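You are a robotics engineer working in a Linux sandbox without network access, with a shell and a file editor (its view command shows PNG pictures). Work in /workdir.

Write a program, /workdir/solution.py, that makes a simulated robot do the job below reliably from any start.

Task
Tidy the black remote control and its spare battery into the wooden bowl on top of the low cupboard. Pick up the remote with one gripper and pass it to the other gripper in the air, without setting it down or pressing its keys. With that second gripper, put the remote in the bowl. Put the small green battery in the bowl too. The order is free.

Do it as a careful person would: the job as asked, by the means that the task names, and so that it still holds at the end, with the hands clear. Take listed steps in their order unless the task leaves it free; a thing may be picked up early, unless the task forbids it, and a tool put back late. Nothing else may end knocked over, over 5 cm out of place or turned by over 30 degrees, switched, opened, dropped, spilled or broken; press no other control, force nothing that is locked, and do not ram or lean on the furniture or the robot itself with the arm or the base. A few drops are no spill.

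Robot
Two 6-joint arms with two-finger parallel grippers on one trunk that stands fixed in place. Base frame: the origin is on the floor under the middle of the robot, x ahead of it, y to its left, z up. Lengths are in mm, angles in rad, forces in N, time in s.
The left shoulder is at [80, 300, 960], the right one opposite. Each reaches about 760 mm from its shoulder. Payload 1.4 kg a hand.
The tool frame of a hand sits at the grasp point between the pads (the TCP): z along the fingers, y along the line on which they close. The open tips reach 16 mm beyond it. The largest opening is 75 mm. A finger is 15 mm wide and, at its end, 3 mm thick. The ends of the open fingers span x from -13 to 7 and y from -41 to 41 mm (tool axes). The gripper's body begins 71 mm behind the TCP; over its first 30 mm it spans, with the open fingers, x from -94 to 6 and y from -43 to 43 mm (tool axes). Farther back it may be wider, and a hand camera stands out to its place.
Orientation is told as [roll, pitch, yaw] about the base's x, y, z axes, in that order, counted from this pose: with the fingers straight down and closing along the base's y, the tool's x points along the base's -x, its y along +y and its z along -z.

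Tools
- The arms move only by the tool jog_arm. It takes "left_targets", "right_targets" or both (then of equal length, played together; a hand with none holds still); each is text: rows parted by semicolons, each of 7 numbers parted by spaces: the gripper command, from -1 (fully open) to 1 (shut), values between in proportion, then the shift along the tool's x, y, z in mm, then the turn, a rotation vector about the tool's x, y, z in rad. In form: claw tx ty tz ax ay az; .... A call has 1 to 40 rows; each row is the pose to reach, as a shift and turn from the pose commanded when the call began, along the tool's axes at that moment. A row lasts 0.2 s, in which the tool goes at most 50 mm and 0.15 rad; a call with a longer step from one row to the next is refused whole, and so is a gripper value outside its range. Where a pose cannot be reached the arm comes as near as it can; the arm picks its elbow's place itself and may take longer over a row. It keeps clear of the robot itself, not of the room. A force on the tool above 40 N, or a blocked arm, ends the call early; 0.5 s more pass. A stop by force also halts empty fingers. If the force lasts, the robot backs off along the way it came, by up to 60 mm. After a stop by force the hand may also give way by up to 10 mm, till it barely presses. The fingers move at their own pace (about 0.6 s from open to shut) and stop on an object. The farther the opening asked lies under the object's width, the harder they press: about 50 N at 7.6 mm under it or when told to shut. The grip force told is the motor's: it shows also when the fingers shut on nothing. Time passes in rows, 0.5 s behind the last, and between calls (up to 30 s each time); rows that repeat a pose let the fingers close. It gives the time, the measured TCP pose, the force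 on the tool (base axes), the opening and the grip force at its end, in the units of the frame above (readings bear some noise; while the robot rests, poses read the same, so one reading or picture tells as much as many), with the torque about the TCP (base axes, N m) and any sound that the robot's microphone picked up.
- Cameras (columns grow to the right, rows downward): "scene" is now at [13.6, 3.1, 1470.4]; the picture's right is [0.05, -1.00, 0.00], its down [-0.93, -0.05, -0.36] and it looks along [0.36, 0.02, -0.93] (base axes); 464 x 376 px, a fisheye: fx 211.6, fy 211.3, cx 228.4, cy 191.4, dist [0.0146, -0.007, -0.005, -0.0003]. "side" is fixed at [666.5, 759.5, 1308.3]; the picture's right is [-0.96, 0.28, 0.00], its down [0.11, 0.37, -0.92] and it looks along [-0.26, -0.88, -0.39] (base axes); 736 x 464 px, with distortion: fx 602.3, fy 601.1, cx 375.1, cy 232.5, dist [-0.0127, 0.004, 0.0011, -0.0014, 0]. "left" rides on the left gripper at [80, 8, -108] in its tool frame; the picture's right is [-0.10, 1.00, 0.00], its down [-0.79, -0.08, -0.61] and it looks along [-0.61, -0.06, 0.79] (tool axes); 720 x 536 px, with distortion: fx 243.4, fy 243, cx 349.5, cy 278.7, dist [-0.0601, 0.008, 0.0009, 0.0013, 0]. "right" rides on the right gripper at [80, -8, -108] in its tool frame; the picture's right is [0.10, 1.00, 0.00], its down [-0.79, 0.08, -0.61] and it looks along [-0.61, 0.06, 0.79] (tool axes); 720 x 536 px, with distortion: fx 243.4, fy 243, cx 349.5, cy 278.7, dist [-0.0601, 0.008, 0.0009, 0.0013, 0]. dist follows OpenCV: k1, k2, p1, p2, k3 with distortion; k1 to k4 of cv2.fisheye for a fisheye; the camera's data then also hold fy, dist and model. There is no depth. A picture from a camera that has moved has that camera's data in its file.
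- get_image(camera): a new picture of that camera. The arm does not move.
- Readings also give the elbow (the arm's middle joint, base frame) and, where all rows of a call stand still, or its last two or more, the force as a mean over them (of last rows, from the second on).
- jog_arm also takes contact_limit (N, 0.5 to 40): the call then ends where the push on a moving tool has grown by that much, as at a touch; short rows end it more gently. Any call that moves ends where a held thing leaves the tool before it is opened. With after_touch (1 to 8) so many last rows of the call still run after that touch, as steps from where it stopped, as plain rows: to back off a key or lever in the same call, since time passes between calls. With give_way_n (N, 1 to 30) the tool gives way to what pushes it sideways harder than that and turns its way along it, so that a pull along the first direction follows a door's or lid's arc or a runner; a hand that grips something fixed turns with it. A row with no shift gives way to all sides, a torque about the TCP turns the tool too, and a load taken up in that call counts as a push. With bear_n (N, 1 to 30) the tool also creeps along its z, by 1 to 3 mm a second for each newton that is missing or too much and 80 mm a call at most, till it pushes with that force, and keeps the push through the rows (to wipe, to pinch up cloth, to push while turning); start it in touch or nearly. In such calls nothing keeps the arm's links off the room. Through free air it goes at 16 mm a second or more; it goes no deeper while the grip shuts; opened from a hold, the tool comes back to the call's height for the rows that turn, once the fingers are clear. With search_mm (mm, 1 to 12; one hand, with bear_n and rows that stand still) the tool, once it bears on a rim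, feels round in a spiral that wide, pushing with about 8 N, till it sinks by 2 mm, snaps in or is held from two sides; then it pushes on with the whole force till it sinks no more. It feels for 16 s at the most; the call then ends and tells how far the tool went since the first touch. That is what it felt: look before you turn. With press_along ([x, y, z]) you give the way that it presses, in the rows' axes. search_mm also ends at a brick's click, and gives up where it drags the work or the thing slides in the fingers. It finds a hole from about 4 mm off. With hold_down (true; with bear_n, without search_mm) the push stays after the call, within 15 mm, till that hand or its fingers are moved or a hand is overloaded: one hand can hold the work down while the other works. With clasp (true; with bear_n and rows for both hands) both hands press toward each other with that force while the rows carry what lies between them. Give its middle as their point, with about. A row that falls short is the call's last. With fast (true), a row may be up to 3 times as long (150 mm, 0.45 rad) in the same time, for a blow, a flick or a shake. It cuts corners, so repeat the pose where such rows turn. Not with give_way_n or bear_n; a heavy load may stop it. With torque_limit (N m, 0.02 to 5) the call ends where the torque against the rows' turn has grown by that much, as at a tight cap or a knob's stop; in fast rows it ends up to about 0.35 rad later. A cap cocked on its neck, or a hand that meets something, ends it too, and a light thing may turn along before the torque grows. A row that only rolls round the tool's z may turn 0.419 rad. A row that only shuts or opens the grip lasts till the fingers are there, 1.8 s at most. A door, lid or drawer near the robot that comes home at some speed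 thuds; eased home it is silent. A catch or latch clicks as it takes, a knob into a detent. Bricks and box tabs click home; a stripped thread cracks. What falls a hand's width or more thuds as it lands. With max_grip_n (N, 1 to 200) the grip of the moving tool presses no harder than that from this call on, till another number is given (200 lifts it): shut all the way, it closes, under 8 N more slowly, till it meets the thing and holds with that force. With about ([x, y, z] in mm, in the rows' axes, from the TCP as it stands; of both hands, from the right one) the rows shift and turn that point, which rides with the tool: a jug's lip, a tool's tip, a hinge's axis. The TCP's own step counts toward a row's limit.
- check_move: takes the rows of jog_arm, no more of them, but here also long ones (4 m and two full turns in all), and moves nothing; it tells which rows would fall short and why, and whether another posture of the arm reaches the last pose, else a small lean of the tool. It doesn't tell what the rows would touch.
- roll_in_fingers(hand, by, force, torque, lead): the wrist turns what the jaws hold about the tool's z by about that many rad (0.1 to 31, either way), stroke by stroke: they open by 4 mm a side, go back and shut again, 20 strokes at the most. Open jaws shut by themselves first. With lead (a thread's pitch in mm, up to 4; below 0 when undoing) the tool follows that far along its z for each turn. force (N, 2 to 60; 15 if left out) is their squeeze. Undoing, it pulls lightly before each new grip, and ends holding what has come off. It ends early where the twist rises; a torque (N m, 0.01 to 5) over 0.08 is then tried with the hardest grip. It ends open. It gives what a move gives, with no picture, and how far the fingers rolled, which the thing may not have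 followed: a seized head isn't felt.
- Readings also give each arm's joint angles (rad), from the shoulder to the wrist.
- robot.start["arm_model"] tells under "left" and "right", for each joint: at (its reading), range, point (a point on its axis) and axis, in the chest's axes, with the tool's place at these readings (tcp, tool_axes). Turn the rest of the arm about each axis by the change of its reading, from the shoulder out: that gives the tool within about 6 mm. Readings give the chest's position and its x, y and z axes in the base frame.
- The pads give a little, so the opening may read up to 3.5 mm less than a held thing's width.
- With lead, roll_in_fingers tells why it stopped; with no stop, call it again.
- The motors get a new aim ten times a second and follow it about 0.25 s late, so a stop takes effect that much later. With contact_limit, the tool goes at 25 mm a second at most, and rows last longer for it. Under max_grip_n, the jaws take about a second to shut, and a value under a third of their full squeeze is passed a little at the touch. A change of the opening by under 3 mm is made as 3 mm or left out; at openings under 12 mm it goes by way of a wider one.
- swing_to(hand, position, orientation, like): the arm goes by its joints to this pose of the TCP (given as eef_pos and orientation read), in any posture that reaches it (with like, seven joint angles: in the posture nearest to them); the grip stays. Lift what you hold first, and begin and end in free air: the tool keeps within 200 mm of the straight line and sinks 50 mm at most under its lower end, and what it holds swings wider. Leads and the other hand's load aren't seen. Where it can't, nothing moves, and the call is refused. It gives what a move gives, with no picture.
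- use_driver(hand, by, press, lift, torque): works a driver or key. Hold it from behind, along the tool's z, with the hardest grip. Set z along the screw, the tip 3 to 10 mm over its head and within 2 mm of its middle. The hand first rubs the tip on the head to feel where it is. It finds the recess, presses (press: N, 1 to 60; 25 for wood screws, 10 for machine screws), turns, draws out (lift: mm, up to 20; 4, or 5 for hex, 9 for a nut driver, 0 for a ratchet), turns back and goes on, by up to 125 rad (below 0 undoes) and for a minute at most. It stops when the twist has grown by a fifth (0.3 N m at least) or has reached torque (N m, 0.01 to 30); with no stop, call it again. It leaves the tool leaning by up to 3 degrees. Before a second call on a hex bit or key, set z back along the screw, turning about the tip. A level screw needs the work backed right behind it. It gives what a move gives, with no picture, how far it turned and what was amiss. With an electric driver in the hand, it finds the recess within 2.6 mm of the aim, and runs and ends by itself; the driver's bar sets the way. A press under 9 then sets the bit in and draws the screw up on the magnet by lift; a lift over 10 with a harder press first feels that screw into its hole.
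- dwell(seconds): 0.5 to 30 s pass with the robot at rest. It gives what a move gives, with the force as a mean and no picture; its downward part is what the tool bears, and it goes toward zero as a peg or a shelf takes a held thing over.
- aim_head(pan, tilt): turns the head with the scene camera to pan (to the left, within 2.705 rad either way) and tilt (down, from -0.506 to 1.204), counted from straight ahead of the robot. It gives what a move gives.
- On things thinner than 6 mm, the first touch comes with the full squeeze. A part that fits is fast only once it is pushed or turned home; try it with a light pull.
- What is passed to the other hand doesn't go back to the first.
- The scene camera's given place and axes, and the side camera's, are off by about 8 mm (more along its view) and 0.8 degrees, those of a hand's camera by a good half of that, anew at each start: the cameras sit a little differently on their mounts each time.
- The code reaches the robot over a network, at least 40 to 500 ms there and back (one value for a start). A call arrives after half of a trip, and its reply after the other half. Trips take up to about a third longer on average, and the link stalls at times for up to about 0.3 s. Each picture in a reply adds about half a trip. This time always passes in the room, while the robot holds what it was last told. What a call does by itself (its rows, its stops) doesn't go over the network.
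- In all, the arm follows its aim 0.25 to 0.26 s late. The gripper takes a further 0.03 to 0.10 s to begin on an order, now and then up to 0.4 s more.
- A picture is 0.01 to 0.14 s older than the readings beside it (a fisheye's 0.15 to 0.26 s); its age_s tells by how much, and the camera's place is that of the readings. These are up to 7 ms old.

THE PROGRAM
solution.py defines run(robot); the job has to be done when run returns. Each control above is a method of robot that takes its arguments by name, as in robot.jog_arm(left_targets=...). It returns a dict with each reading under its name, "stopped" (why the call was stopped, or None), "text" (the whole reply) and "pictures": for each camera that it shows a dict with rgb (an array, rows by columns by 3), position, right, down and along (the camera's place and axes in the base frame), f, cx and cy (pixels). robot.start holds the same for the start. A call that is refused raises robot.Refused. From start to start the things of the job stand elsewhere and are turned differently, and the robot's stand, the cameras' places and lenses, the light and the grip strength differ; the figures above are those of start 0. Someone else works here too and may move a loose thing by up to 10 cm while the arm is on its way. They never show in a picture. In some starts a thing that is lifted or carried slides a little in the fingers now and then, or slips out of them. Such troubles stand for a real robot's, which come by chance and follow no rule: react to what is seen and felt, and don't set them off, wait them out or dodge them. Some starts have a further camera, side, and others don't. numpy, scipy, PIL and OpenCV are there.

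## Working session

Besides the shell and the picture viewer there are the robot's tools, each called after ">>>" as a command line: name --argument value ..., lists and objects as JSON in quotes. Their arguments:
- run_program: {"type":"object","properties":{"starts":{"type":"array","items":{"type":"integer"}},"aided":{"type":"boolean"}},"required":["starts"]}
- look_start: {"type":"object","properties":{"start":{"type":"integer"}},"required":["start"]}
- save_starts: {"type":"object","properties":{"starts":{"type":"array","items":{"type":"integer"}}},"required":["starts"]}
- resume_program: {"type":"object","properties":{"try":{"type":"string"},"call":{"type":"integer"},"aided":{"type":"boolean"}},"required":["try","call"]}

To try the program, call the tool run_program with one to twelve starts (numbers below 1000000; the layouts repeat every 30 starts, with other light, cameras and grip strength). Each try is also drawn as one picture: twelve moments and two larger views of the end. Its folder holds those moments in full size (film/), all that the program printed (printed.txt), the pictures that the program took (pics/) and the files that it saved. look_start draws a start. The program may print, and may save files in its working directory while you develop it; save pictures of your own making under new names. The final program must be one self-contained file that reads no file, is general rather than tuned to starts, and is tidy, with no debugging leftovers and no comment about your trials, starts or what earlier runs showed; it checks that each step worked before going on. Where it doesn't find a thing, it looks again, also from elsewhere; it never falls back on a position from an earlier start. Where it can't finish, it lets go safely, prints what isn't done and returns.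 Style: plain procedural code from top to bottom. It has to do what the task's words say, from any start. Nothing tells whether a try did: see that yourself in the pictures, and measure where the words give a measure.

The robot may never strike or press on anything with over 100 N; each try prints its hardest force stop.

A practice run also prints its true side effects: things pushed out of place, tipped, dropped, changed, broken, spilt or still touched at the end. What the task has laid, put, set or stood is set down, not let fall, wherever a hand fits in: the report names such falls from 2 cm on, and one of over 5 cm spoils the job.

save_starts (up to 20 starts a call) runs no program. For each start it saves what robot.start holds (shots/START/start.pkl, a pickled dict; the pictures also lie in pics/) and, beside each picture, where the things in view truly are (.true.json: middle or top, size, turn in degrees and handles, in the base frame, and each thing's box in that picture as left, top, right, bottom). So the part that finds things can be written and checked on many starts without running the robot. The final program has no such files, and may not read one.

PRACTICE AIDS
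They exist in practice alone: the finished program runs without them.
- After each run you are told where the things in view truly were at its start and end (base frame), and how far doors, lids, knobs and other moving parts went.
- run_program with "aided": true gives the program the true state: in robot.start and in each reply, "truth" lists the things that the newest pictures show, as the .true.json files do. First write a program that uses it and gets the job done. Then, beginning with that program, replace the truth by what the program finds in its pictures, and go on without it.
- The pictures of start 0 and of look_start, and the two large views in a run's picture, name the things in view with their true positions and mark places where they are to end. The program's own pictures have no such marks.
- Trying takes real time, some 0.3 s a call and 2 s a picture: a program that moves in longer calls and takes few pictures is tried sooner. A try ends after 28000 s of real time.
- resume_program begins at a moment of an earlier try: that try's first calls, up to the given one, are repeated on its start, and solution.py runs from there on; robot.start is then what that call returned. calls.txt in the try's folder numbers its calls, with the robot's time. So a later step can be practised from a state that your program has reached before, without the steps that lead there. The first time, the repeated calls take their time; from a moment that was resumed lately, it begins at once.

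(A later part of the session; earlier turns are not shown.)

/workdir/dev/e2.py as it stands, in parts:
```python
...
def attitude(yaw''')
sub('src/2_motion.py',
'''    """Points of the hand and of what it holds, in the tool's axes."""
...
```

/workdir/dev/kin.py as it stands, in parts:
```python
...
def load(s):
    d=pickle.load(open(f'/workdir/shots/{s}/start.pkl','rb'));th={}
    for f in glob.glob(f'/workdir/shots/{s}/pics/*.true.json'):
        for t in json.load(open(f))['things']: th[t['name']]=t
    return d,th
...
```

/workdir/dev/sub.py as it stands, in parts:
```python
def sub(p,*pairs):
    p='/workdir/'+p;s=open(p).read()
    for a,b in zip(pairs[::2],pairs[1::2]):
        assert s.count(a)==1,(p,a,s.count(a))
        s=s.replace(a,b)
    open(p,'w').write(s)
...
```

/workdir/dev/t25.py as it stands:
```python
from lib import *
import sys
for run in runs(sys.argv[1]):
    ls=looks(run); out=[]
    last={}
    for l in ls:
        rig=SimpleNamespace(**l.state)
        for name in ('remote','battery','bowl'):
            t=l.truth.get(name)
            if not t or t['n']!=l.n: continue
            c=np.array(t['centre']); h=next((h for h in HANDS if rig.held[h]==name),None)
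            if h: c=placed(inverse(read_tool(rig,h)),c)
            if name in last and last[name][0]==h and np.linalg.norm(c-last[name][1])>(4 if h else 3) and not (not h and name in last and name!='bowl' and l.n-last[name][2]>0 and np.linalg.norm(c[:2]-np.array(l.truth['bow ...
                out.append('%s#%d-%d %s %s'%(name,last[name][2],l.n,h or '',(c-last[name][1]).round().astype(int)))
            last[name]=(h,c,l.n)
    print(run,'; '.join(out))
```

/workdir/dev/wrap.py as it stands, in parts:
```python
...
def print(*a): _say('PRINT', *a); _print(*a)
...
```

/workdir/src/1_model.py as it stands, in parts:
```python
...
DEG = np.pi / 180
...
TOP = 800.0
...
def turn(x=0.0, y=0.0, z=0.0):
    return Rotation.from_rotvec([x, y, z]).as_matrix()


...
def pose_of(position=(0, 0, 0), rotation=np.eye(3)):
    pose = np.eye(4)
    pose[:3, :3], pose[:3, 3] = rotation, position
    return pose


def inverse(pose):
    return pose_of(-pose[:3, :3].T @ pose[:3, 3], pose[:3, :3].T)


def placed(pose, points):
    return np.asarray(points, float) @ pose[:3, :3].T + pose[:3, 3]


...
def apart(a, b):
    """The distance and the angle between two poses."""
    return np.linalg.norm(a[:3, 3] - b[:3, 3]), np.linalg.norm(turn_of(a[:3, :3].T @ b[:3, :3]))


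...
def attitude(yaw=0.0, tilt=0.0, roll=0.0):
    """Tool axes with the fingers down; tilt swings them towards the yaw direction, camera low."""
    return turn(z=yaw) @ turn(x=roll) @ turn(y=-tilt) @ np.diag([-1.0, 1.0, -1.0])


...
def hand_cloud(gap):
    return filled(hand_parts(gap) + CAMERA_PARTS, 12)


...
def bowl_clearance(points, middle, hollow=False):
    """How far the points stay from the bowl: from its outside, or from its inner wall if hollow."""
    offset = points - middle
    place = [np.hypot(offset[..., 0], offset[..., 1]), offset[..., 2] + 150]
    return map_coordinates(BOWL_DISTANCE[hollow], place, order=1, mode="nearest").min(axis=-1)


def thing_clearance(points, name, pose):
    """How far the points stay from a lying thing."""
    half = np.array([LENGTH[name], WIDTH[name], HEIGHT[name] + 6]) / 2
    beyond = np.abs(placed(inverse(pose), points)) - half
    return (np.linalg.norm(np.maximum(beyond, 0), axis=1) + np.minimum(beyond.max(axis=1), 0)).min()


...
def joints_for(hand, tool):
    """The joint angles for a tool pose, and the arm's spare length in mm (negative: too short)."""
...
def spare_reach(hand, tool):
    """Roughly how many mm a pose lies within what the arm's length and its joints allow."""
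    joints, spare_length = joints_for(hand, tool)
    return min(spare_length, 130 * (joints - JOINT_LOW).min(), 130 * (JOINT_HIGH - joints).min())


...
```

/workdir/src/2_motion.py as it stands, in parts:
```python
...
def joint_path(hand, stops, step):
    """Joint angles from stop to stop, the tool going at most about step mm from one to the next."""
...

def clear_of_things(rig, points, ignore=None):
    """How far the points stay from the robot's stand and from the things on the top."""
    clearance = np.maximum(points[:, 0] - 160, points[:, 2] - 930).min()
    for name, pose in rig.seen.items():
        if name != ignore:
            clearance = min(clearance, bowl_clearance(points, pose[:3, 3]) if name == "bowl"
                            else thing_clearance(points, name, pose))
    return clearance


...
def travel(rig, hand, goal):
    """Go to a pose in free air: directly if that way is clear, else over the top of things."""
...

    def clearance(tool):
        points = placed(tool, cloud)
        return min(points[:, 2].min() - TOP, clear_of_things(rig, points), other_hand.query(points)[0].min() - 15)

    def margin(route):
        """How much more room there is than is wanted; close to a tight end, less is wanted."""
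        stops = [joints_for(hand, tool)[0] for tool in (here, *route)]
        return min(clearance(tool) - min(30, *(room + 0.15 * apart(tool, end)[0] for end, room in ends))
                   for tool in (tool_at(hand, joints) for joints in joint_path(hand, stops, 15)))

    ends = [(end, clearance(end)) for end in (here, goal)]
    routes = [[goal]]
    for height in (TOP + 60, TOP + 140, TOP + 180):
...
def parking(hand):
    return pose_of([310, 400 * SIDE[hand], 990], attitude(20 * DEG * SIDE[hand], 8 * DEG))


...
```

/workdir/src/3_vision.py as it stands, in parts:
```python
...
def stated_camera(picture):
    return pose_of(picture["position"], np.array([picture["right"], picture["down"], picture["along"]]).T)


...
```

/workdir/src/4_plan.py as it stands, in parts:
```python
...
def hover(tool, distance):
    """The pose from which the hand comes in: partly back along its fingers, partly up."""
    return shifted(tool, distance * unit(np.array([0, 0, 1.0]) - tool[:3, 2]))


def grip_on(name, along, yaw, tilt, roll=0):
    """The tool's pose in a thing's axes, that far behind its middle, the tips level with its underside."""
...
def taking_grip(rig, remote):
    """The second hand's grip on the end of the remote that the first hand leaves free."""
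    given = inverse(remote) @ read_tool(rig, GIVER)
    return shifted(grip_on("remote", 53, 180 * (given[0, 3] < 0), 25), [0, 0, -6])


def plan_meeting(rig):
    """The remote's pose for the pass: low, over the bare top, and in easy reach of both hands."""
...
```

```bash
cd /workdir; cut -c1-170 runs/023_start1007/trace.txt
```

```text
#0 605s   calibrate left 0.05 [  80.8   -0.4 -118.2]
#0 605s   calibrate right 0.86 [  78.1   -1.7 -105.4]
#0 605s RECOVER
#1 607s     move left (308 400 990 y20 p-7.8 r-0.1) err [-0.9 -0.6 -0.3] 0.2deg F [ 0.4  0.7 -0.9] gap 74.9
#2 608s     move right (308 -399 995 y-20 p-7.7 r0.3) err [0.2 0.1 3.3] 0.1deg F [-2.7  2.3 -2.5] gap 74.9
#5 610s   measure bowl (495 114 909 y-0 p0.0 r0.0) found 0.96 true [496, 115, 855] y0 t0
#5 610s   measure remote (520 -282 808 y104 p-0.0 r0.0) found 1.00 true [521, -279, 809] y-76 t0
#5 610s   measure battery (497 5 807 y143 p-0.0 r-0.0) found 1.00 true [497, 7, 807] y-36 t0
#5 610s FETCH right remote
#6 612s     open right 75 gap 74.9 force 0.1 z 995
#8 615s     move right (450 -284 1001 y2 p-10.1 r-0.0) err [-0.9  1.1  1. ] 0.1deg F [-9.6 -0.8 -4.2] gap 74.9
#9 615s   measure remote (527 -280 806 y105 p0.3 r4.8) found 1.00 true [521, -279, 809] y-76 t0
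#9 615s   measure remote (527 -280 806 y105 p0.4 r4.8) found 1.00 true [521, -279, 809] y-76 t0
#9 615s PICK right remote
#10 617s     open right 75 gap 74.9 force 0.1 z 1001
#11 620s     move right (502 -184 891 y-75 p-38.0 r0.2) err [0.3 0.7 1.7] 0.2deg F [-8.6 -5.3 -0.5] gap 74.9
#12 620s   measure remote (523 -284 804 y104 p0.0 r-0.2) found 0.95 true [521, -279, 809] y-76 t0
#12 620s   measure remote (523 -284 804 y104 p0.1 r-0.2) found 0.95 true [521, -279, 809] y-76 t0
#13 622s     open right 75 gap 74.9 force 0.0 z 890
#14 623s     move right (502 -200 846 y-76 p-38.0 r0.2) err [ 0.3  0.3 -1.1] 0.3deg F [ 9.7  5.4 -0.3] gap 74.9
#15 623s   measure remote (523 -283 807 y104 p0.2 r-0.5) found 0.99 true [521, -279, 809] y-76 t0
#15 623s   measure remote (524 -283 807 y104 p0.2 r-0.5) found 0.99 true [521, -279, 809] y-76 t0
#16 624s     move right (504 -211 825 y-76 p-37.9 r0.6) err [-0.9  1.1 -0. ] 0.3deg F [ 0.5 -0.3  1.9] gap 74.9
#17 626s     move right (504 -211 818 y-76 p-37.9 r0.3) err [-1.2  1.1 -0.6] 0.4deg F [ 0.2 -0.3  0.7] gap 74.9
#18 626s     move right (505 -212 818 y-76 p-38.6 r0.5) err [-0.3  0.7  4.6] 0.6deg F [2.1 2.  4.6] gap 74.9
#19 628s     move right (505 -211 817 y-76 p-38.9 r0.9) err [-0.3  1.1  9.7] 1.1deg F [2.5 3.9 7.6] gap 74.9
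#20 629s     open right 0 gap 47.5 force 54.6 z 816
#21 631s     move right (498 -194 857 y-74 p-38.9 r-0.4) err [-1.6  0.5 -6.3] 0.8deg F [-1.8 -1.2 -4.2] gap 47.5
#21 631s PASS_REMOTE
#23 644s STOPPED stopped in row 14 (right hand): the held thing left the tool; the commanded pose is now the measured one
#23 644s TEXT heard: thud
#23 644s PRINT Setback: stopped in row 14 (right hand): the held thing left the tool; the commanded pose is now the measured one
#23 644s RECOVER
#24 645s     move left (307 399 990 y19 p-8.0 r-0.1) err [-1.5 -1.  -2.3] 0.4deg F [4.2 2.2 1.3] gap 74.9
#25 646s     open right 15 gap 14.8 force 0.1 z 903
#26 647s     move right (440 -191 979 y95 p-37.4 r0.9) err [-0.8  0.2 -1.2] 0.2deg F [-5.7 -0.6 -2.1] gap 14.8
#26 647s WITHDRAW
#28 652s     move right (310 -399 990 y-20 p-8.1 r0.1) err [-0.5  0.8  0. ] 0.2deg F [ 4.7 -2.7  1.7] gap 14.8
#28 652s PRINT Not done: the remote is not in the bowl.
#28 652s PRINT Not done: the battery is not in the bowl.
```

View /workdir/runs/023_start1007/film.png

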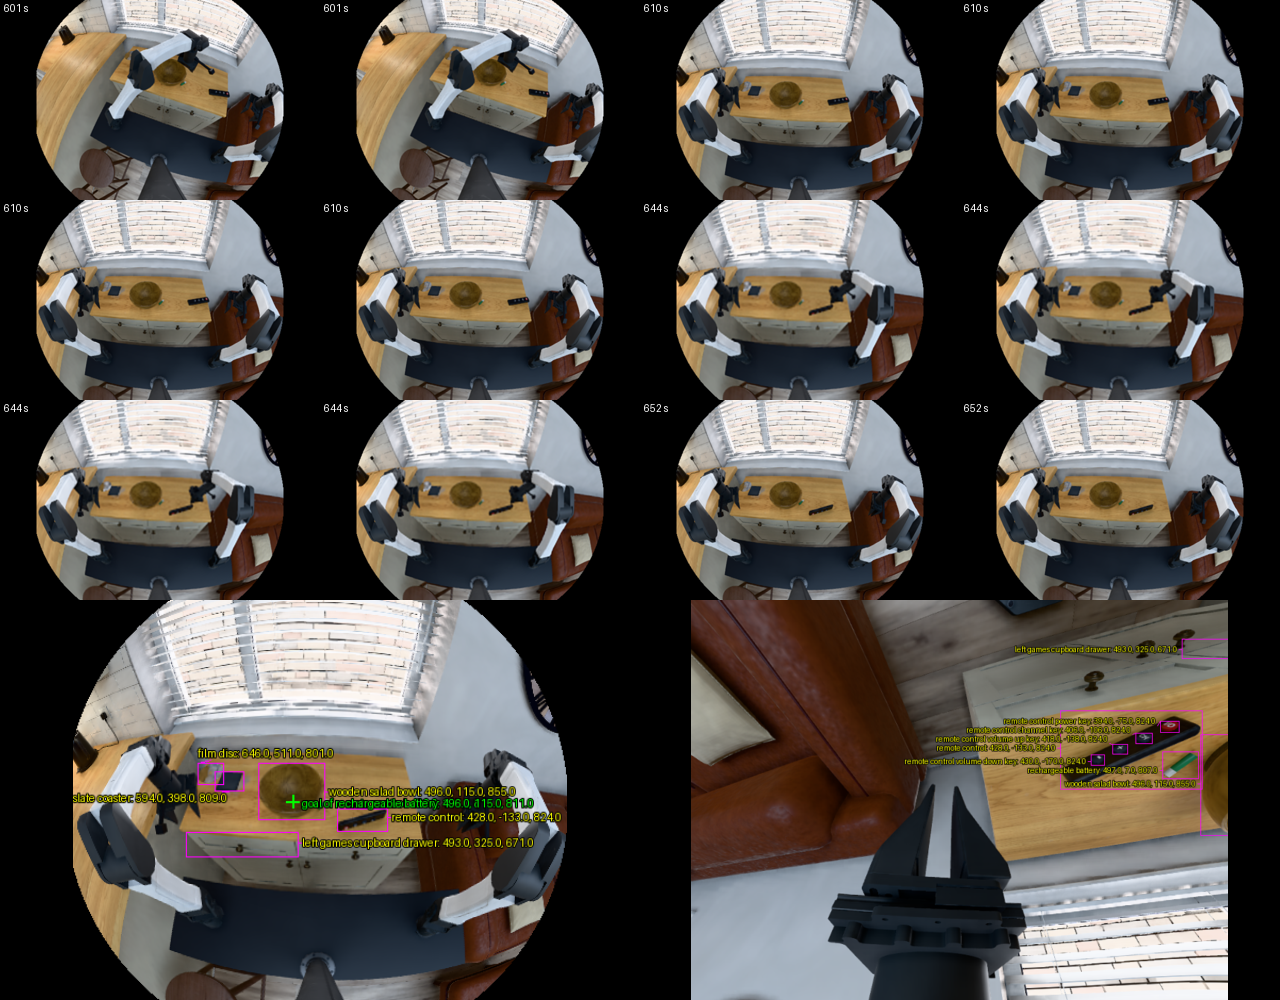

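```bash
cd /workdir/dev; cat > t70.py <<'P'
from lib import *
import json
def toolfrom(f,hand='left'):
    j=json.load(open(f'/workdir/runs/021_start1007/pics/{f}.json')); C=stated_camera(j)
    j0=json.load(open('/workdir/start0/pics/000_left.json')); 
    T0=pose_of([306.5,300.5,885.4],Rotation.from_euler('xyz',[0.003,-0.003,-0.004]).as_matrix()@attitude())
    return C@inverse(inverse(T0)@stated_camera(j0))
def now(hand,T,gap): return {hand+'_eef_pos':T[:3,3],hand+'_orientation':Rotation.from_matrix(T[:3,:3]@attitude()).as_euler('xyz'),hand+'_finger_gap':gap,hand+'_joint angles':np.insert(joints_for(hand,T)[0],2,0)}
def f(T):
    y,p,r=Rotation.from_matrix(T[:3,:3]@attitude()).as_euler('ZYX',degrees=True); return '(%.0f %.0f %.0f y%.0f p%.1f r%.1f)'%(*T[:3,3],y,p,r)
for n in ('461_left','463_left','468_left','470_left'): print(n,f(toolfrom(n)))
bowl=pose_of([496,115,910])
R=pose_of([430,-200,915],attitude(90*DEG,38*DEG))
def go(a,b):
    rig=SimpleNamespace(now=now('left',a,75)|now('right',R,47),held={'left':None,'right':None},seen={'bowl':bowl},adrift=set(),command={'left':a},opening={'left':75})
    def pl(rig,hand,tools):
        for T in tools:
            P=placed(T,hand_cloud(75)); print('   ',f(T),'clear %.0f low %.0f'%(bowl_clearance(P,bowl[:3,3]),P[:,2].min()))
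        rig.now|=now('left',tools[-1],75)
    globals()['play']=pl
    import lib; lib.play=pl
    travel(rig,'left',b)
print('park');go(toolfrom('463_left'),parking('left'))
print('back');go(parking('left'),toolfrom('468_left'))
P
python t70.py
```

```text
461_left (428 -46 965 y-84 p-26.8 r-0.2)
463_left (426 -69 920 y-85 p-21.8 r-2.2)
468_left (429 -48 967 y-84 p-26.6 r0.7)
470_left (430 -51 920 y-82 p-25.5 r-1.0)
park
    (426 -70 945 y-86 p-24.6 r0.0) clear 76 low 928
    (426 -70 968 y-87 p-26.8 r2.2) clear 87 low 949
    (441 -38 972 y-81 p-25.6 r1.7) clear 60 low 954
    (452 -9 976 y-75 p-24.6 r1.0) clear 50 low 958
    (460 21 980 y-70 p-23.7 r0.3) clear 53 low 963
    (466 50 983 y-64 p-22.7 r-0.3) clear 56 low 966
    (470 80 987 y-59 p-21.7 r-0.7) clear 59 low 969
    (471 109 989 y-53 p-20.7 r-1.1) clear 62 low 972
    (471 138 992 y-48 p-19.7 r-1.5) clear 64 low 974
    (468 166 994 y-42 p-18.8 r-1.7) clear 66 low 976
    (463 193 996 y-37 p-17.8 r-1.9) clear 68 low 978
    (456 219 998 y-32 p-16.8 r-2.0) clear 72 low 980
    (447 244 999 y-26 p-15.9 r-2.1) clear 74 low 981
    (436 268 999 y-21 p-14.9 r-2.1) clear 81 low 982
    (424 290 1000 y-16 p-14.0 r-2.0) clear 91 low 982
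    (411 311 1000 y-11 p-13.1 r-1.8) clear 105 low 982
    (396 330 999 y-5 p-12.3 r-1.6) clear 121 low 982
    (380 348 998 y-0 p-11.4 r-1.3) clear 138 low 981
    (363 364 997 y5 p-10.6 r-1.0) clear 154 low 980
    (345 378 995 y10 p-9.9 r-0.6) clear 171 low 979
    (327 391 993 y15 p-9.1 r-0.2) clear 188 low 977
    (308 401 990 y21 p-8.5 r0.2) clear 201 low 974
back
    (333 388 992 y14 p-9.1 r-0.8) clear 183 low 975
    (351 375 993 y9 p-9.9 r-1.3) clear 166 low 976
    (368 360 994 y3 p-10.7 r-1.7) clear 148 low 977
    (385 343 995 y-2 p-11.5 r-2.1) clear 131 low 978
    (400 324 996 y-7 p-12.4 r-2.4) clear 114 low 978
    (414 304 996 y-13 p-13.4 r-2.7) clear 98 low 977
    (427 282 995 y-18 p-14.3 r-2.9) clear 84 low 977
    (438 259 995 y-23 p-15.3 r-3.0) clear 75 low 976
    (448 234 993 y-29 p-16.3 r-3.1) clear 69 low 975
    (456 209 992 y-34 p-17.4 r-3.0) clear 66 low 973
    (462 182 990 y-40 p-18.4 r-2.9) clear 62 low 972
    (466 154 988 y-45 p-19.5 r-2.8) clear 60 low 970
    (467 125 986 y-51 p-20.6 r-2.5) clear 57 low 967
    (467 96 983 y-56 p-21.7 r-2.2) clear 55 low 965
    (464 66 980 y-62 p-22.8 r-1.7) clear 52 low 962
    (459 36 977 y-67 p-23.8 r-1.2) clear 49 low 959
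    (452 6 973 y-73 p-24.9 r-0.6) clear 46 low 956
    (442 -23 970 y-79 p-26.0 r0.1) clear 49 low 952
    (430 -53 965 y-85 p-27.0 r0.9) clear 70 low 948
```

```bash
cd /workdir; cat > solution.py <<'P'
def run(robot):
    print(robot.start["text"][:900])
    robot.dwell(seconds=1)
P
```

```text
(no output)
```

>>> resume_program --try "021_start1007" --call 425

```text
start 1007: the program ran to its end; ended at 655 s after 1 calls; force stops 0; side effects: salad bowl tipped; salad bowl was pushed out of place; remote is still touched; salad bowl is still touched; picture: runs/024_start1007/film.png
truly, at the start (base frame, mm): remote control middle [521.0, -279.0, 809.0], turned -166.0 degrees; wooden salad bowl middle [520.0, 211.0, 855.0], turned -89.0 degrees; rechargeable battery middle [497.0, 7.0, 807.0], turned -126.0 degrees; remote control volume up key middle [521.0, -277.0, 820.0], slid to -0.0 (shut 0.0, open 2.0); remote control volume down key middle [513.0, -244.0, 820.0], slid to -0.0 (shut 0.0, open 2.0); remote control channel key middle [529.0, -310.0, 820.0], slid to -0.0 (shut 0.0, open 2.0); remote control power key middle [537.0, -343.0, 820.0], slid to -0.0 (shut 0.0, open 2.0); left games cupboard drawer middle [493.0, 325.0, 671.0], slid to 0.0 (shut 0.0, open 300.0); right games cupboard drawer middle [493.0, -125.0, 671.0], slid to 0.0 (shut 0.0, open 300.0); slate coaster middle [594.0, 398.0, 809.0], turned -93.0 degrees; slate coaster middle [593.0, 401.0, 803.0], turned -90.0 degrees; film disc middle [646.0, 511.0, 801.0], turned -180.0 degrees
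truly, at the end (base frame, mm): remote control middle [432.0, -123.0, 881.0], turned 5.0 degrees; wooden salad bowl middle [340.0, 366.0, 870.0], turned -150.0 degrees; rechargeable battery middle [497.0, 7.0, 807.0], turned -126.0 degrees; remote control volume down key middle [435.0, -159.0, 894.0], slid to -0.0 (shut 0.0, open 2.0); remote control volume up key middle [432.0, -125.0, 892.0], slid to -0.0 (shut 0.0, open 2.0); remote control channel key middle [430.0, -91.0, 891.0], slid to -0.0 (shut 0.0, open 2.0); remote control power key middle [427.0, -57.0, 890.0], slid to -0.0 (shut 0.0, open 2.0); right games cupboard drawer middle [493.0, -125.0, 671.0], slid to 0.0 (shut 0.0, open 300.0); slate coaster middle [594.0, 398.0, 809.0], turned -93.0 degrees; slate coaster middle [593.0, 401.0, 803.0], turned -90.0 degrees; left games cupboard drawer middle [493.0, 325.0, 671.0], slid to 0.0 (shut 0.0, open 300.0); film disc middle [646.0, 511.0, 801.0], turned -180.0 degrees
truly, parts that move: remote control volume up key slides from 0 (shut) to 2 (open) mm: -0 at the start, -0 to -0 on the way, -0 at the end; remote control volume down key slides from 0 (shut) to 2 (open) mm: -0 at the start, -0 to -0 on the way, -0 at the end; remote control channel key slides from 0 (shut) to 2 (open) mm: -0 at the start, -0 to -0 on the way, -0 at the end; remote control power key slides from 0 (shut) to 2 (open) mm: -0 at the start, -0 to -0 on the way, -0 at the end; left games cupboard drawer slides from 0 (shut) to 300 (open) mm: 0 at the start, 0 to 0 on the way, 0 at the end; right games cupboard drawer slides from 0 (shut) to 300 (open) mm: 0 at the start, 0 to 0 on the way, 0 at the end
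time_s: 653.3
left_eef_pos: [308.8, 400.7, 989.0]
left_orientation: [-0.002, -0.141, 0.351]
left_wrist_force: [4.2, 1.5, 2.1]
left_torque: [-0.04, 0.08, -0.05]
left_finger_gap: 74.9
left_grasp_force: 0.1
left_joint angles: [-0.382, 0.023, 0.0, 1.752, 1.225, 1.564, -0.033]
left_elbow: [83.8, 310.0, 1224.0]
right_eef_pos: [439.3, -191.2, 891.8]
right_orientation: [0.019, -0.641, 1.658]
right_wrist_force: [0.0, -0.1, 0.4]
right_torque: [-0.13, 0.02, -0.02]
right_finger_gap: 47.5
right_grasp_force: 54.6
right_joint angles: [0.115, 0.503, 0.0, 1.573, 1.068, 0.93, -1.55]
right_elbow: [206.0, -283.0, 1191.0]
left joints allow a turn about the tool's z of: [2.094, -2.094]
chest position: [0.1, 0.0, 959.9]
chest axes: [[1.0, 0.0, 0.0], [0.0, 1.0, 0.0], [0.0, 0.0, 1.0]]
head pan, tilt: [0.051, 0.969]
```

View /workdir/runs/024_start1007/film.png

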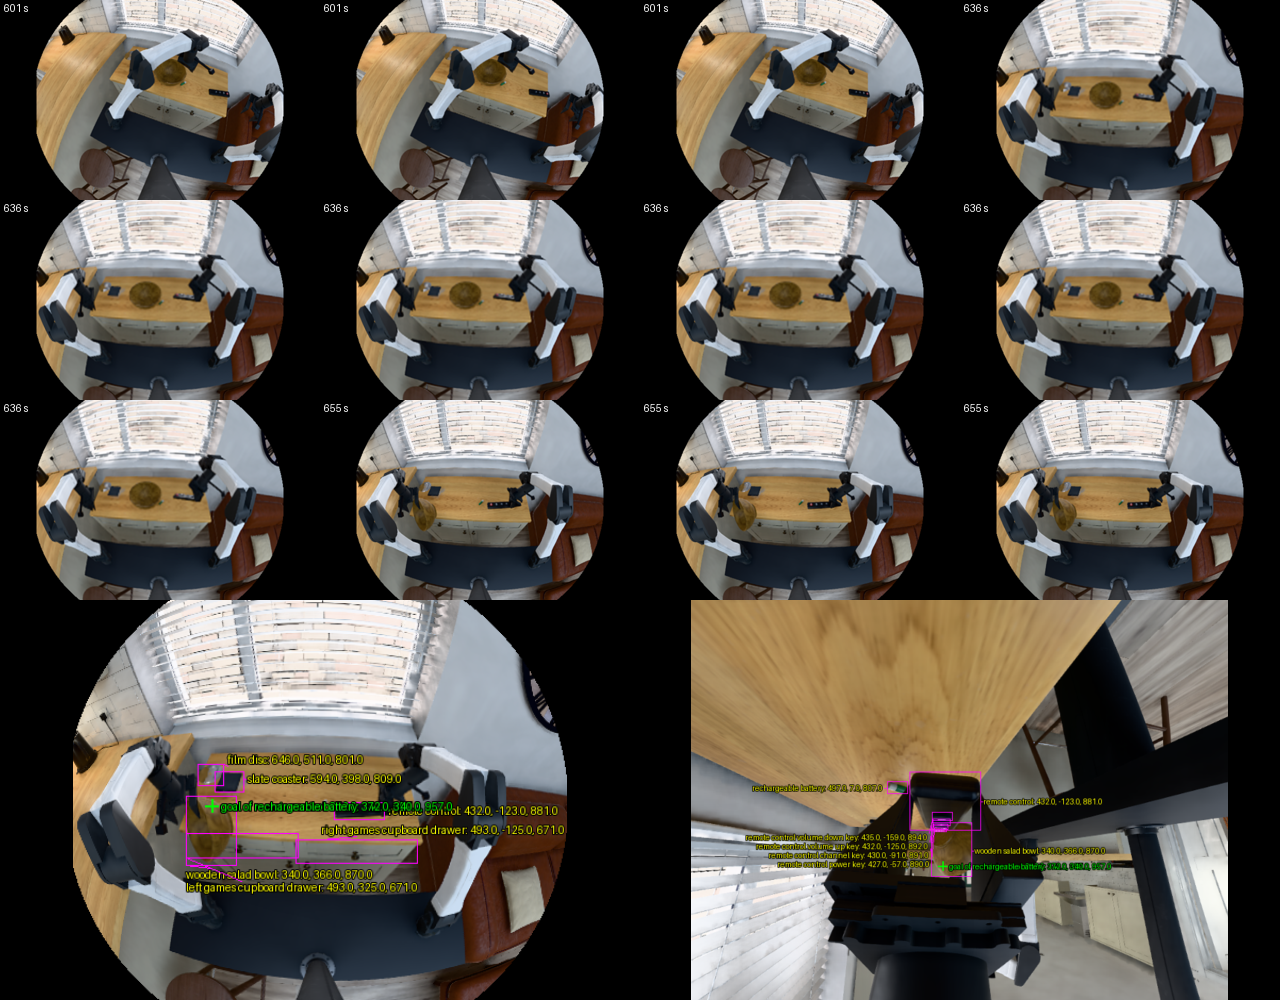

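```bash
cd /workdir/dev; python - <<'P'
s=open('t70.py').read()
s=s.replace("R=pose_of([430,-200,915],attitude(90*DEG,38*DEG))","R=pose_of([439.3,-191.2,891.8],Rotation.from_euler('xyz',[0.019,-0.641,1.658]).as_matrix()@attitude()); REM=pose_of([432,-123,884],turn(z=95*DEG))")
s=s.replace("held={'left':None,'right':None}","held={'left':None,'right':'remote'},in_hand={'right':inverse(R)@REM}")
s=s.replace("for T in tools:\n","for T in tools[:9]:\n").replace("print('back');go(parking('left'),toolfrom('468_left'))","")
open('t70.py','w').write(s)
P
python t70.py; cat > t71.py <<'P'
from lib import *
LAY=pickle.load(open('lay.pkl','rb'))
LAY=[LAY[k] for k in range(30)]
d0=np.array([np.linalg.norm((L['bowl']-L['battery'])[:2,3]) for L in LAY]); print(np.sort(d0))
r=np.random.default_rng(0)
for name in ('battery','remote'):
    D=[]
    for L in LAY:
        a=r.uniform(0,2*np.pi,2000); s=r.uniform(55,100,2000)
        D+=list(np.linalg.norm(L['bowl'][:2,3]+np.c_[np.cos(a),np.sin(a)]*s[:,None]-L[name][:2,3],axis=1))
    D=np.array(D); print(name,[(t,round((D<t).mean(),3)) for t in (70,80,90,100,110,120,130,140,150,200)])
print(np.array([np.r_[L['bowl'][:2,3],L['battery'][:2,3],L['remote'][:2,3]] for L in LAY]).round())
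P
python t71.py; python t25.py '0*' | tail -40 | cut -c1-160
```

```text
461_left (428 -46 965 y-84 p-26.8 r-0.2)
463_left (426 -69 920 y-85 p-21.8 r-2.2)
468_left (429 -48 967 y-84 p-26.6 r0.7)
470_left (430 -51 920 y-82 p-25.5 r-1.0)
park
    (442 -39 931 y-79 p-21.1 r-2.1) clear 36 low 912
    (454 -10 938 y-74 p-20.2 r-2.5) clear 11 low 920
    (463 19 945 y-68 p-19.4 r-2.7) clear 17 low 927
    (470 48 952 y-63 p-18.6 r-2.9) clear 24 low 934
    (474 78 958 y-58 p-17.8 r-3.1) clear 30 low 940
    (476 107 964 y-52 p-17.0 r-3.2) clear 36 low 946
    (475 136 970 y-47 p-16.2 r-3.2) clear 41 low 951
    (473 164 975 y-42 p-15.5 r-3.2) clear 46 low 956
    (468 192 979 y-37 p-14.7 r-3.2) clear 51 low 961
[152.9 159.6 172.4 178.5 181.7 184.4 189.4 190.4 205.3 208.4 212.2 213.6 217.2 222.5 224.1 229.2 231.7 236.5 240.1 241.8 255.9 266.1 266.7 266.8 267.6 279.  305.5 320.2
 356.6 388.6]
battery [(70, np.float64(0.001)), (80, np.float64(0.004)), (90, np.float64(0.009)), (100, np.float64(0.018)), (110, np.float64(0.03)), (120, np.float64(0.046)), (130, np.float64(0.067)), (140, np.float64(0.09)), (150, np.float64(0.118)), (200, np.float64(0.306))]
remote [(70, np.float64(0.0)), (80, np.float64(0.0)), (90, np.float64(0.0)), (100, np.float64(0.0)), (110, np.float64(0.0)), (120, np.float64(0.0)), (130, np.float64(0.0)), (140, np.float64(0.0)), (150, np.float64(0.0)), (200, np.float64(0.0))]
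[[ 475.  160.  560.  -36.  694. -181.]
 [ 530.  235.  408.   10.  570. -168.]
 [ 541.   81.  547. -159.  439. -270.]
 [ 456.  313.  575.  125.  535.  -59.]
 [ 409.  263.  519.  -22.  455. -150.]
 [ 437.   85.  468.  -94.  438. -325.]
 [ 486.  155.  431.  -46.  513. -241.]
 [ 450.  221.  483.  -56.  403. -166.]
 [ 587.  144.  488. -103.  559. -266.]
 [ 624.  179.  643.  -87.  456. -235.]
 [ 588.  142.  667.  -55.  658. -201.]
 [ 452.  263.  542.  102.  545. -290.]
 [ 505.  187.  415.   40.  567. -178.]
 [ 443.  226.  544.   26.  543. -184.]
 [ 574.  171.  352.   23.  563. -216.]
 [ 486.  170.  433.  -53.  486. -204.]
 [ 502.  199.  532.   12.  399. -132.]
 [ 520.  211.  497.    7.  521. -279.]
 [ 551.  134.  428.  -45.  495. -276.]
 [ 465.  142.  563.  -68.  462. -203.]
 [ 503.  238.  455.    1.  621. -167.]
 [ 413.  263.  383.   75.  524. -180.]
 [ 505.  194.  421. -115.  563. -251.]
 [ 517.  377.  496.   21.  660. -236.]
 [ 506.  179.  522.  -57.  448. -249.]
 [ 435.  263.  421.  104.  472. -101.]
 [ 619.  191.  606.   13.  558. -141.]
 [ 621.  179.  509.  -64.  496. -197.]
 [ 452.  212.  435.   60.  390. -278.]
 [ 440.  269.  598.  -86.  558. -198.]]
015_start93 
015_start95 remote#44-48 right [ 4  0 -4]
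015_start96 remote#45-49 right [-6  1 -7]
015_start97 remote#44-48 right [-3 -1  6]
015_start98 remote#44-49 right [ 7  6 -3]
016_start103 
016_start106 remote#114-118 right [7 1 1]
016_start107 remote#47-52 right [ 6  2 -2]
016_start110 remote#39-48  [-51  -1   0]; remote#62-66 right [ 3 -2 -3]; remote#75-77 left [-5  2 -3]
016_start111 remote#47-52 right [19  7 -1]; bowl#54-61  [-45  55  19]; bowl#61-63  [-15 -25   0]; remote#64-66 left [5 0 3]; battery#64-66  [-212  -40 -143]; bo
016_start113 remote#39-51  [-11  -1   0]; remote#65-69 right [ 6 -3  0]
016_start90 remote#50-54 right [-7  6 -8]
016_start95 bowl#12-15  [ 84 -53   0]; battery#28-41  [-58 -36   0]; remote#79-84 right [12 -1  0]
017_start111 
017_start112 remote#37-46  [-48   6   0]
017_start114 remote#100-111  [9 1 0]
017_start115 
017_start116 
017_start117 
017_start118 
017_start119 
018_start100 battery#21-35  [-191   15    0]; remote#67-76  [-54  -2   0]
018_start102 
018_start108 bowl#12-15  [ 56 -39   0]; battery#29-32 left [  5 -17   0]
018_start109 
018_start114 
018_start84 
018_start92 battery#21-35  [-118   58    0]
018_start99 battery#21-35  [-152   87    0]
019_start102 
019_start108 
019_start109 bowl#27-30  [ 42 -70   0]
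019_start114 
019_start92 battery#21-35  [-121   49    0]; remote#70-84  [-3 10  0]; remote#113-116 left [39  6 99]
020_start102 remote#63-66 left [ 43 -15  88]
020_start108 bowl#12-15  [ -2 -76   0]; battery#27-43  [-17   2   0]
020_start114 
020_start92 battery#21-35  [-117   70    0]; bowl#38-41  [ 0 64  0]; bowl#41-44  [0 7 0]; remote#108-111 left [ 45  16 102]
022_start1007 
023_start1007 
```

```bash
cd /workdir/dev; cat sub.py; python - <<'P'
from sub import *
sub('src/2_motion.py','''def clear_of_things(rig, points, ignore=None):
    """How far the points stay from the robot's stand and from the things on the top."""
    clearance = np.maximum(points[:, 0] - 160, points[:, 2] - 930).min()
    for name, pose in rig.seen.items():
        if name != ignore:
            clearance = min(clearance, bowl_clearance(points, pose[:3, 3]) if name == "bowl"
                            else thing_clearance(points, name, pose))
    return clearance
''','''def clearances(rig, points, ignore=None):
    """How far the points stay from the robot's stand and from each of the things on the top."""
    return [np.maximum(points[:, 0] - 160, points[:, 2] - 930).min()] + [
        bowl_clearance(points, pose[:3, 3]) if name == "bowl" else thing_clearance(points, name, pose)
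        for name, pose in rig.seen.items() if name != ignore]


def clear_of_things(rig, points, ignore=None):
    return min(clearances(rig, points, ignore))
''','''    def clearance(tool):
        points = placed(tool, cloud)
        return min(points[:, 2].min() - TOP, clear_of_things(rig, points), other_hand.query(points)[0].min() - 15)

    def margin(route):
        """How much more room there is than is wanted; close to a tight end, less is wanted."""
        stops = [joints_for(hand, tool)[0] for tool in (here, *route)]
        return min(clearance(tool) - min(30, *(room + 0.15 * apart(tool, end)[0] for end, room in ends))
                   for tool in (tool_at(hand, joints) for joints in joint_path(hand, stops, 15)))

    ends = [(end, clearance(end)) for end in (here, goal)]
''','''    def room(tool):
        points = placed(tool, cloud)
        return np.r_[points[:, 2].min() - TOP, other_hand.query(points)[0].min() - 15, clearances(rig, points)]

    def wanted(tool):
        """The room that is wanted from each obstacle: less from one that an end of the way is close to."""
        return np.minimum(35, np.min([at_end + 0.15 * apart(tool, end)[0] for end, at_end in ends], axis=0))

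    def margin(route):
        path = joint_path(hand, [joints_for(hand, tool)[0] for tool in (here, *route)], 15)
        return min((room(tool) - wanted(tool)).min() for tool in (tool_at(hand, joints) for joints in path))

    ends = [(end, room(end)) for end in (here, goal)]
''')
P
python t70.py | tail -9; cat > t72.py <<'P'
from lib import *
def f(T):
    y,p,r=Rotation.from_matrix(T[:3,:3]).as_euler('ZYX',degrees=True); return '(%.0f %.0f %.0f y%.0f p%.1f r%.1f)'%(*T[:3,3],y,p,r)
for b,bat in (((496,115),(497,7)),((496,115),None),((440,60),None),((480,0),None),((560,0),None),((450,-15),None)):
    grip=grip_on('remote',68,0,38); rem=pose_of([500,-200,850]); tool=rem@grip
    rig=SimpleNamespace(seen={'bowl':pose_of([*b,910])},in_hand={'right':inverse(tool)@rem},now={'right_eef_pos':tool[:3,3],'right_orientation':Rotation.from_matrix(tool[:3,:3]@attitude()).as_euler('xyz')})
    if bat: rig.seen['battery']=pose_of([*bat,807],turn(z=-36*DEG))
    m=plan_meeting(rig); given=inverse(rig.in_hand['right']); taken=taking_grip(rig,rem)
    reach=[min(spare_reach(h,hover(m@g,d)) for d in (0,80)) for h,g in (('right',given),('left',taken))]
    print(b,f(m),np.round(reach),np.round(clearances(rig,placed(m@taken,hand_cloud(75)))),np.round(clearances(rig,placed(m@given,hand_cloud(75)))))
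P
python t72.py; cd ..; grep -h -B2 "open left 0 gap 1[123]\|open right 0 gap 1[123]" runs/01[6-9]*/trace.txt | grep move | sed 's/.*err//' | awk 'NR%2==0' | head -30 | tr '\n' ';' | cut -c1-1800
```

```text
def sub(p,*pairs):
    p='/workdir/'+p;s=open(p).read()
    for a,b in zip(pairs[::2],pairs[1::2]):
        assert s.count(a)==1,(p,a,s.count(a))
        s=s.replace(a,b)
    open(p,'w').write(s)
def between(p,a,b,new):
    p='/workdir/'+p;s=open(p).read();i=s.index(a);j=len(s) if b is None else s.index(b,i)
    open(p,'w').write(s[:i]+new+s[j:])
    (426 -70 945 y-86 p-24.6 r0.0) clear 76 low 928
    (426 -70 968 y-87 p-26.8 r2.2) clear 87 low 949
    (441 -38 972 y-81 p-25.6 r1.7) clear 60 low 954
    (452 -9 976 y-75 p-24.6 r1.0) clear 50 low 958
    (460 21 980 y-70 p-23.7 r0.3) clear 53 low 963
    (466 50 983 y-64 p-22.7 r-0.3) clear 56 low 966
    (470 80 987 y-59 p-21.7 r-0.7) clear 59 low 969
    (471 109 989 y-53 p-20.7 r-1.1) clear 62 low 972
    (471 138 992 y-48 p-19.7 r-1.5) clear 64 low 974
(496, 115) (434 -117 890 y96 p0.0 r0.0) [14. 14.] [205.  40.  86.] [218. 176. 180.]
(496, 115) (434 -117 890 y96 p0.0 r0.0) [14. 14.] [205.  40.] [218. 176.]
(440, 60) (389 -170 885 y95 p0.0 r0.0) [13. 13.] [162.  35.] [172. 173.]
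(480, 0) (416 229 913 y87 p0.0 r0.0) [2. 2.] [196. 147.] [191.  35.]
(560, 0) (426 249 862 y82 p0.0 r0.0) [19. 14.] [206. 145.] [189.  44.]
(450, -15) (403 218 914 y90 p0.0 r0.0) [9. 9.] [184. 153.] [184.  37.]
 [ 0.5 -1.3 16.2] 1.6deg F [ 1.9 -4.6  8.3] gap 35.0; [-1.3  0.7 13.2] 1.1deg F [ 3.8 -6.3  7.6] gap 37.1; [-0.5 -0.3  7. ] 0.3deg F [ 4.4 -2.8  5.8] gap 39.9; [-0.1 -0.3  4.1] 0.2deg F [ 4.2 -3.2  4.3] gap 37.0; [-0.7 -1.  10.1] 0.3deg F [ 3.  -2.6  8.2] gap 36.8; [-1.1  0.1 11.1] 0.3deg F [ 5.9 -3.7  8.3] gap 37.0; [ 1.5 -2.4  9.4] 1.1deg F [-10.7   8.2   2.8] gap 37.2; [-0.2 -1.5 14.6] 1.1deg F [-12.2  -7.7  14.7] gap 35.1; [-0.9 -1.1 11.5] 0.5deg F [-4.3  1.9  8.8] gap 40.0; [-2.2 -0.9 10.5] 0.5deg F [ 1.6 -1.   7.4] gap 36.8; [-3.6  1.1 12.6] 0.7deg F [-3.4  3.8  7.9] gap 33.5; [ 1.8 -3.  15.1] 1.6deg F [ 2.  -4.3  7.2] gap 38.4; [-0.3 -1.1 12.5] 0.2deg F [ 5.7 -5.9  9.3] gap 30.2; [ 3.  -4.1 14.5] 2.0deg F [ 5.8 -5.8  5.6] gap 31.3; [ 0.3 -2.3  9.8] 0.4deg F [ 3.  -2.6  7.6] gap 37.0; [-1.5 -0.  12.4] 0.8deg F [-2.9  0.4  7.9] gap 44.8; [ 0.7 -1.5 10.8] 0.6deg F [-3.9  2.   5.3] gap 38.2; [ 0.5 -0.8 10.5] 0.6deg F [8.9 3.1 5.2] gap 27.0; [-2.   0.4  7.8] 0.4deg F [-4.6  3.9  7.4] gap 40.0; [-0.4 -0.4 11.1] 0.9deg F [-1.6 -0.8  8.3] gap 39.9; [-1.3 -0.5  6.7] 0.2deg F [ 2.9 -1.9  6.8] gap 36.8; [ 0.4 -0.8 10. ] 0.5deg F [-9.3  8.   5. ] gap 34.1; [-0.4 -1.6 13.6] 1.2deg F [-3.3  2.1  8.1] gap 38.1; [ 0.8 -0.8 13.9] 1.4deg F [ 1.3 -3.5  7.3] gap 37.8; [-0.5 -1.9  7.7] 0.3deg F [4.9 1.9 6.9] gap 39.9; [-1.   1.1 11.5] 0.0deg F [ 1.9 -2.2  9.5] gap 36.9; [-0.2  0.1  8.7] 0.8deg F [-2.7 -1.6  4.6] gap 36.9; [ 1.2 -2.4 10.6] 0.9deg F [ 4.8 -2.8  7.1] gap 36.9; [-1.1  0.5 10.8] 0.9deg F [-5.9  4.4  7.1] gap 39.6; [-1.9 -0.1  6. ] 0.3deg F [ 2.9 -2.   6.3] gap 36.8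;
```

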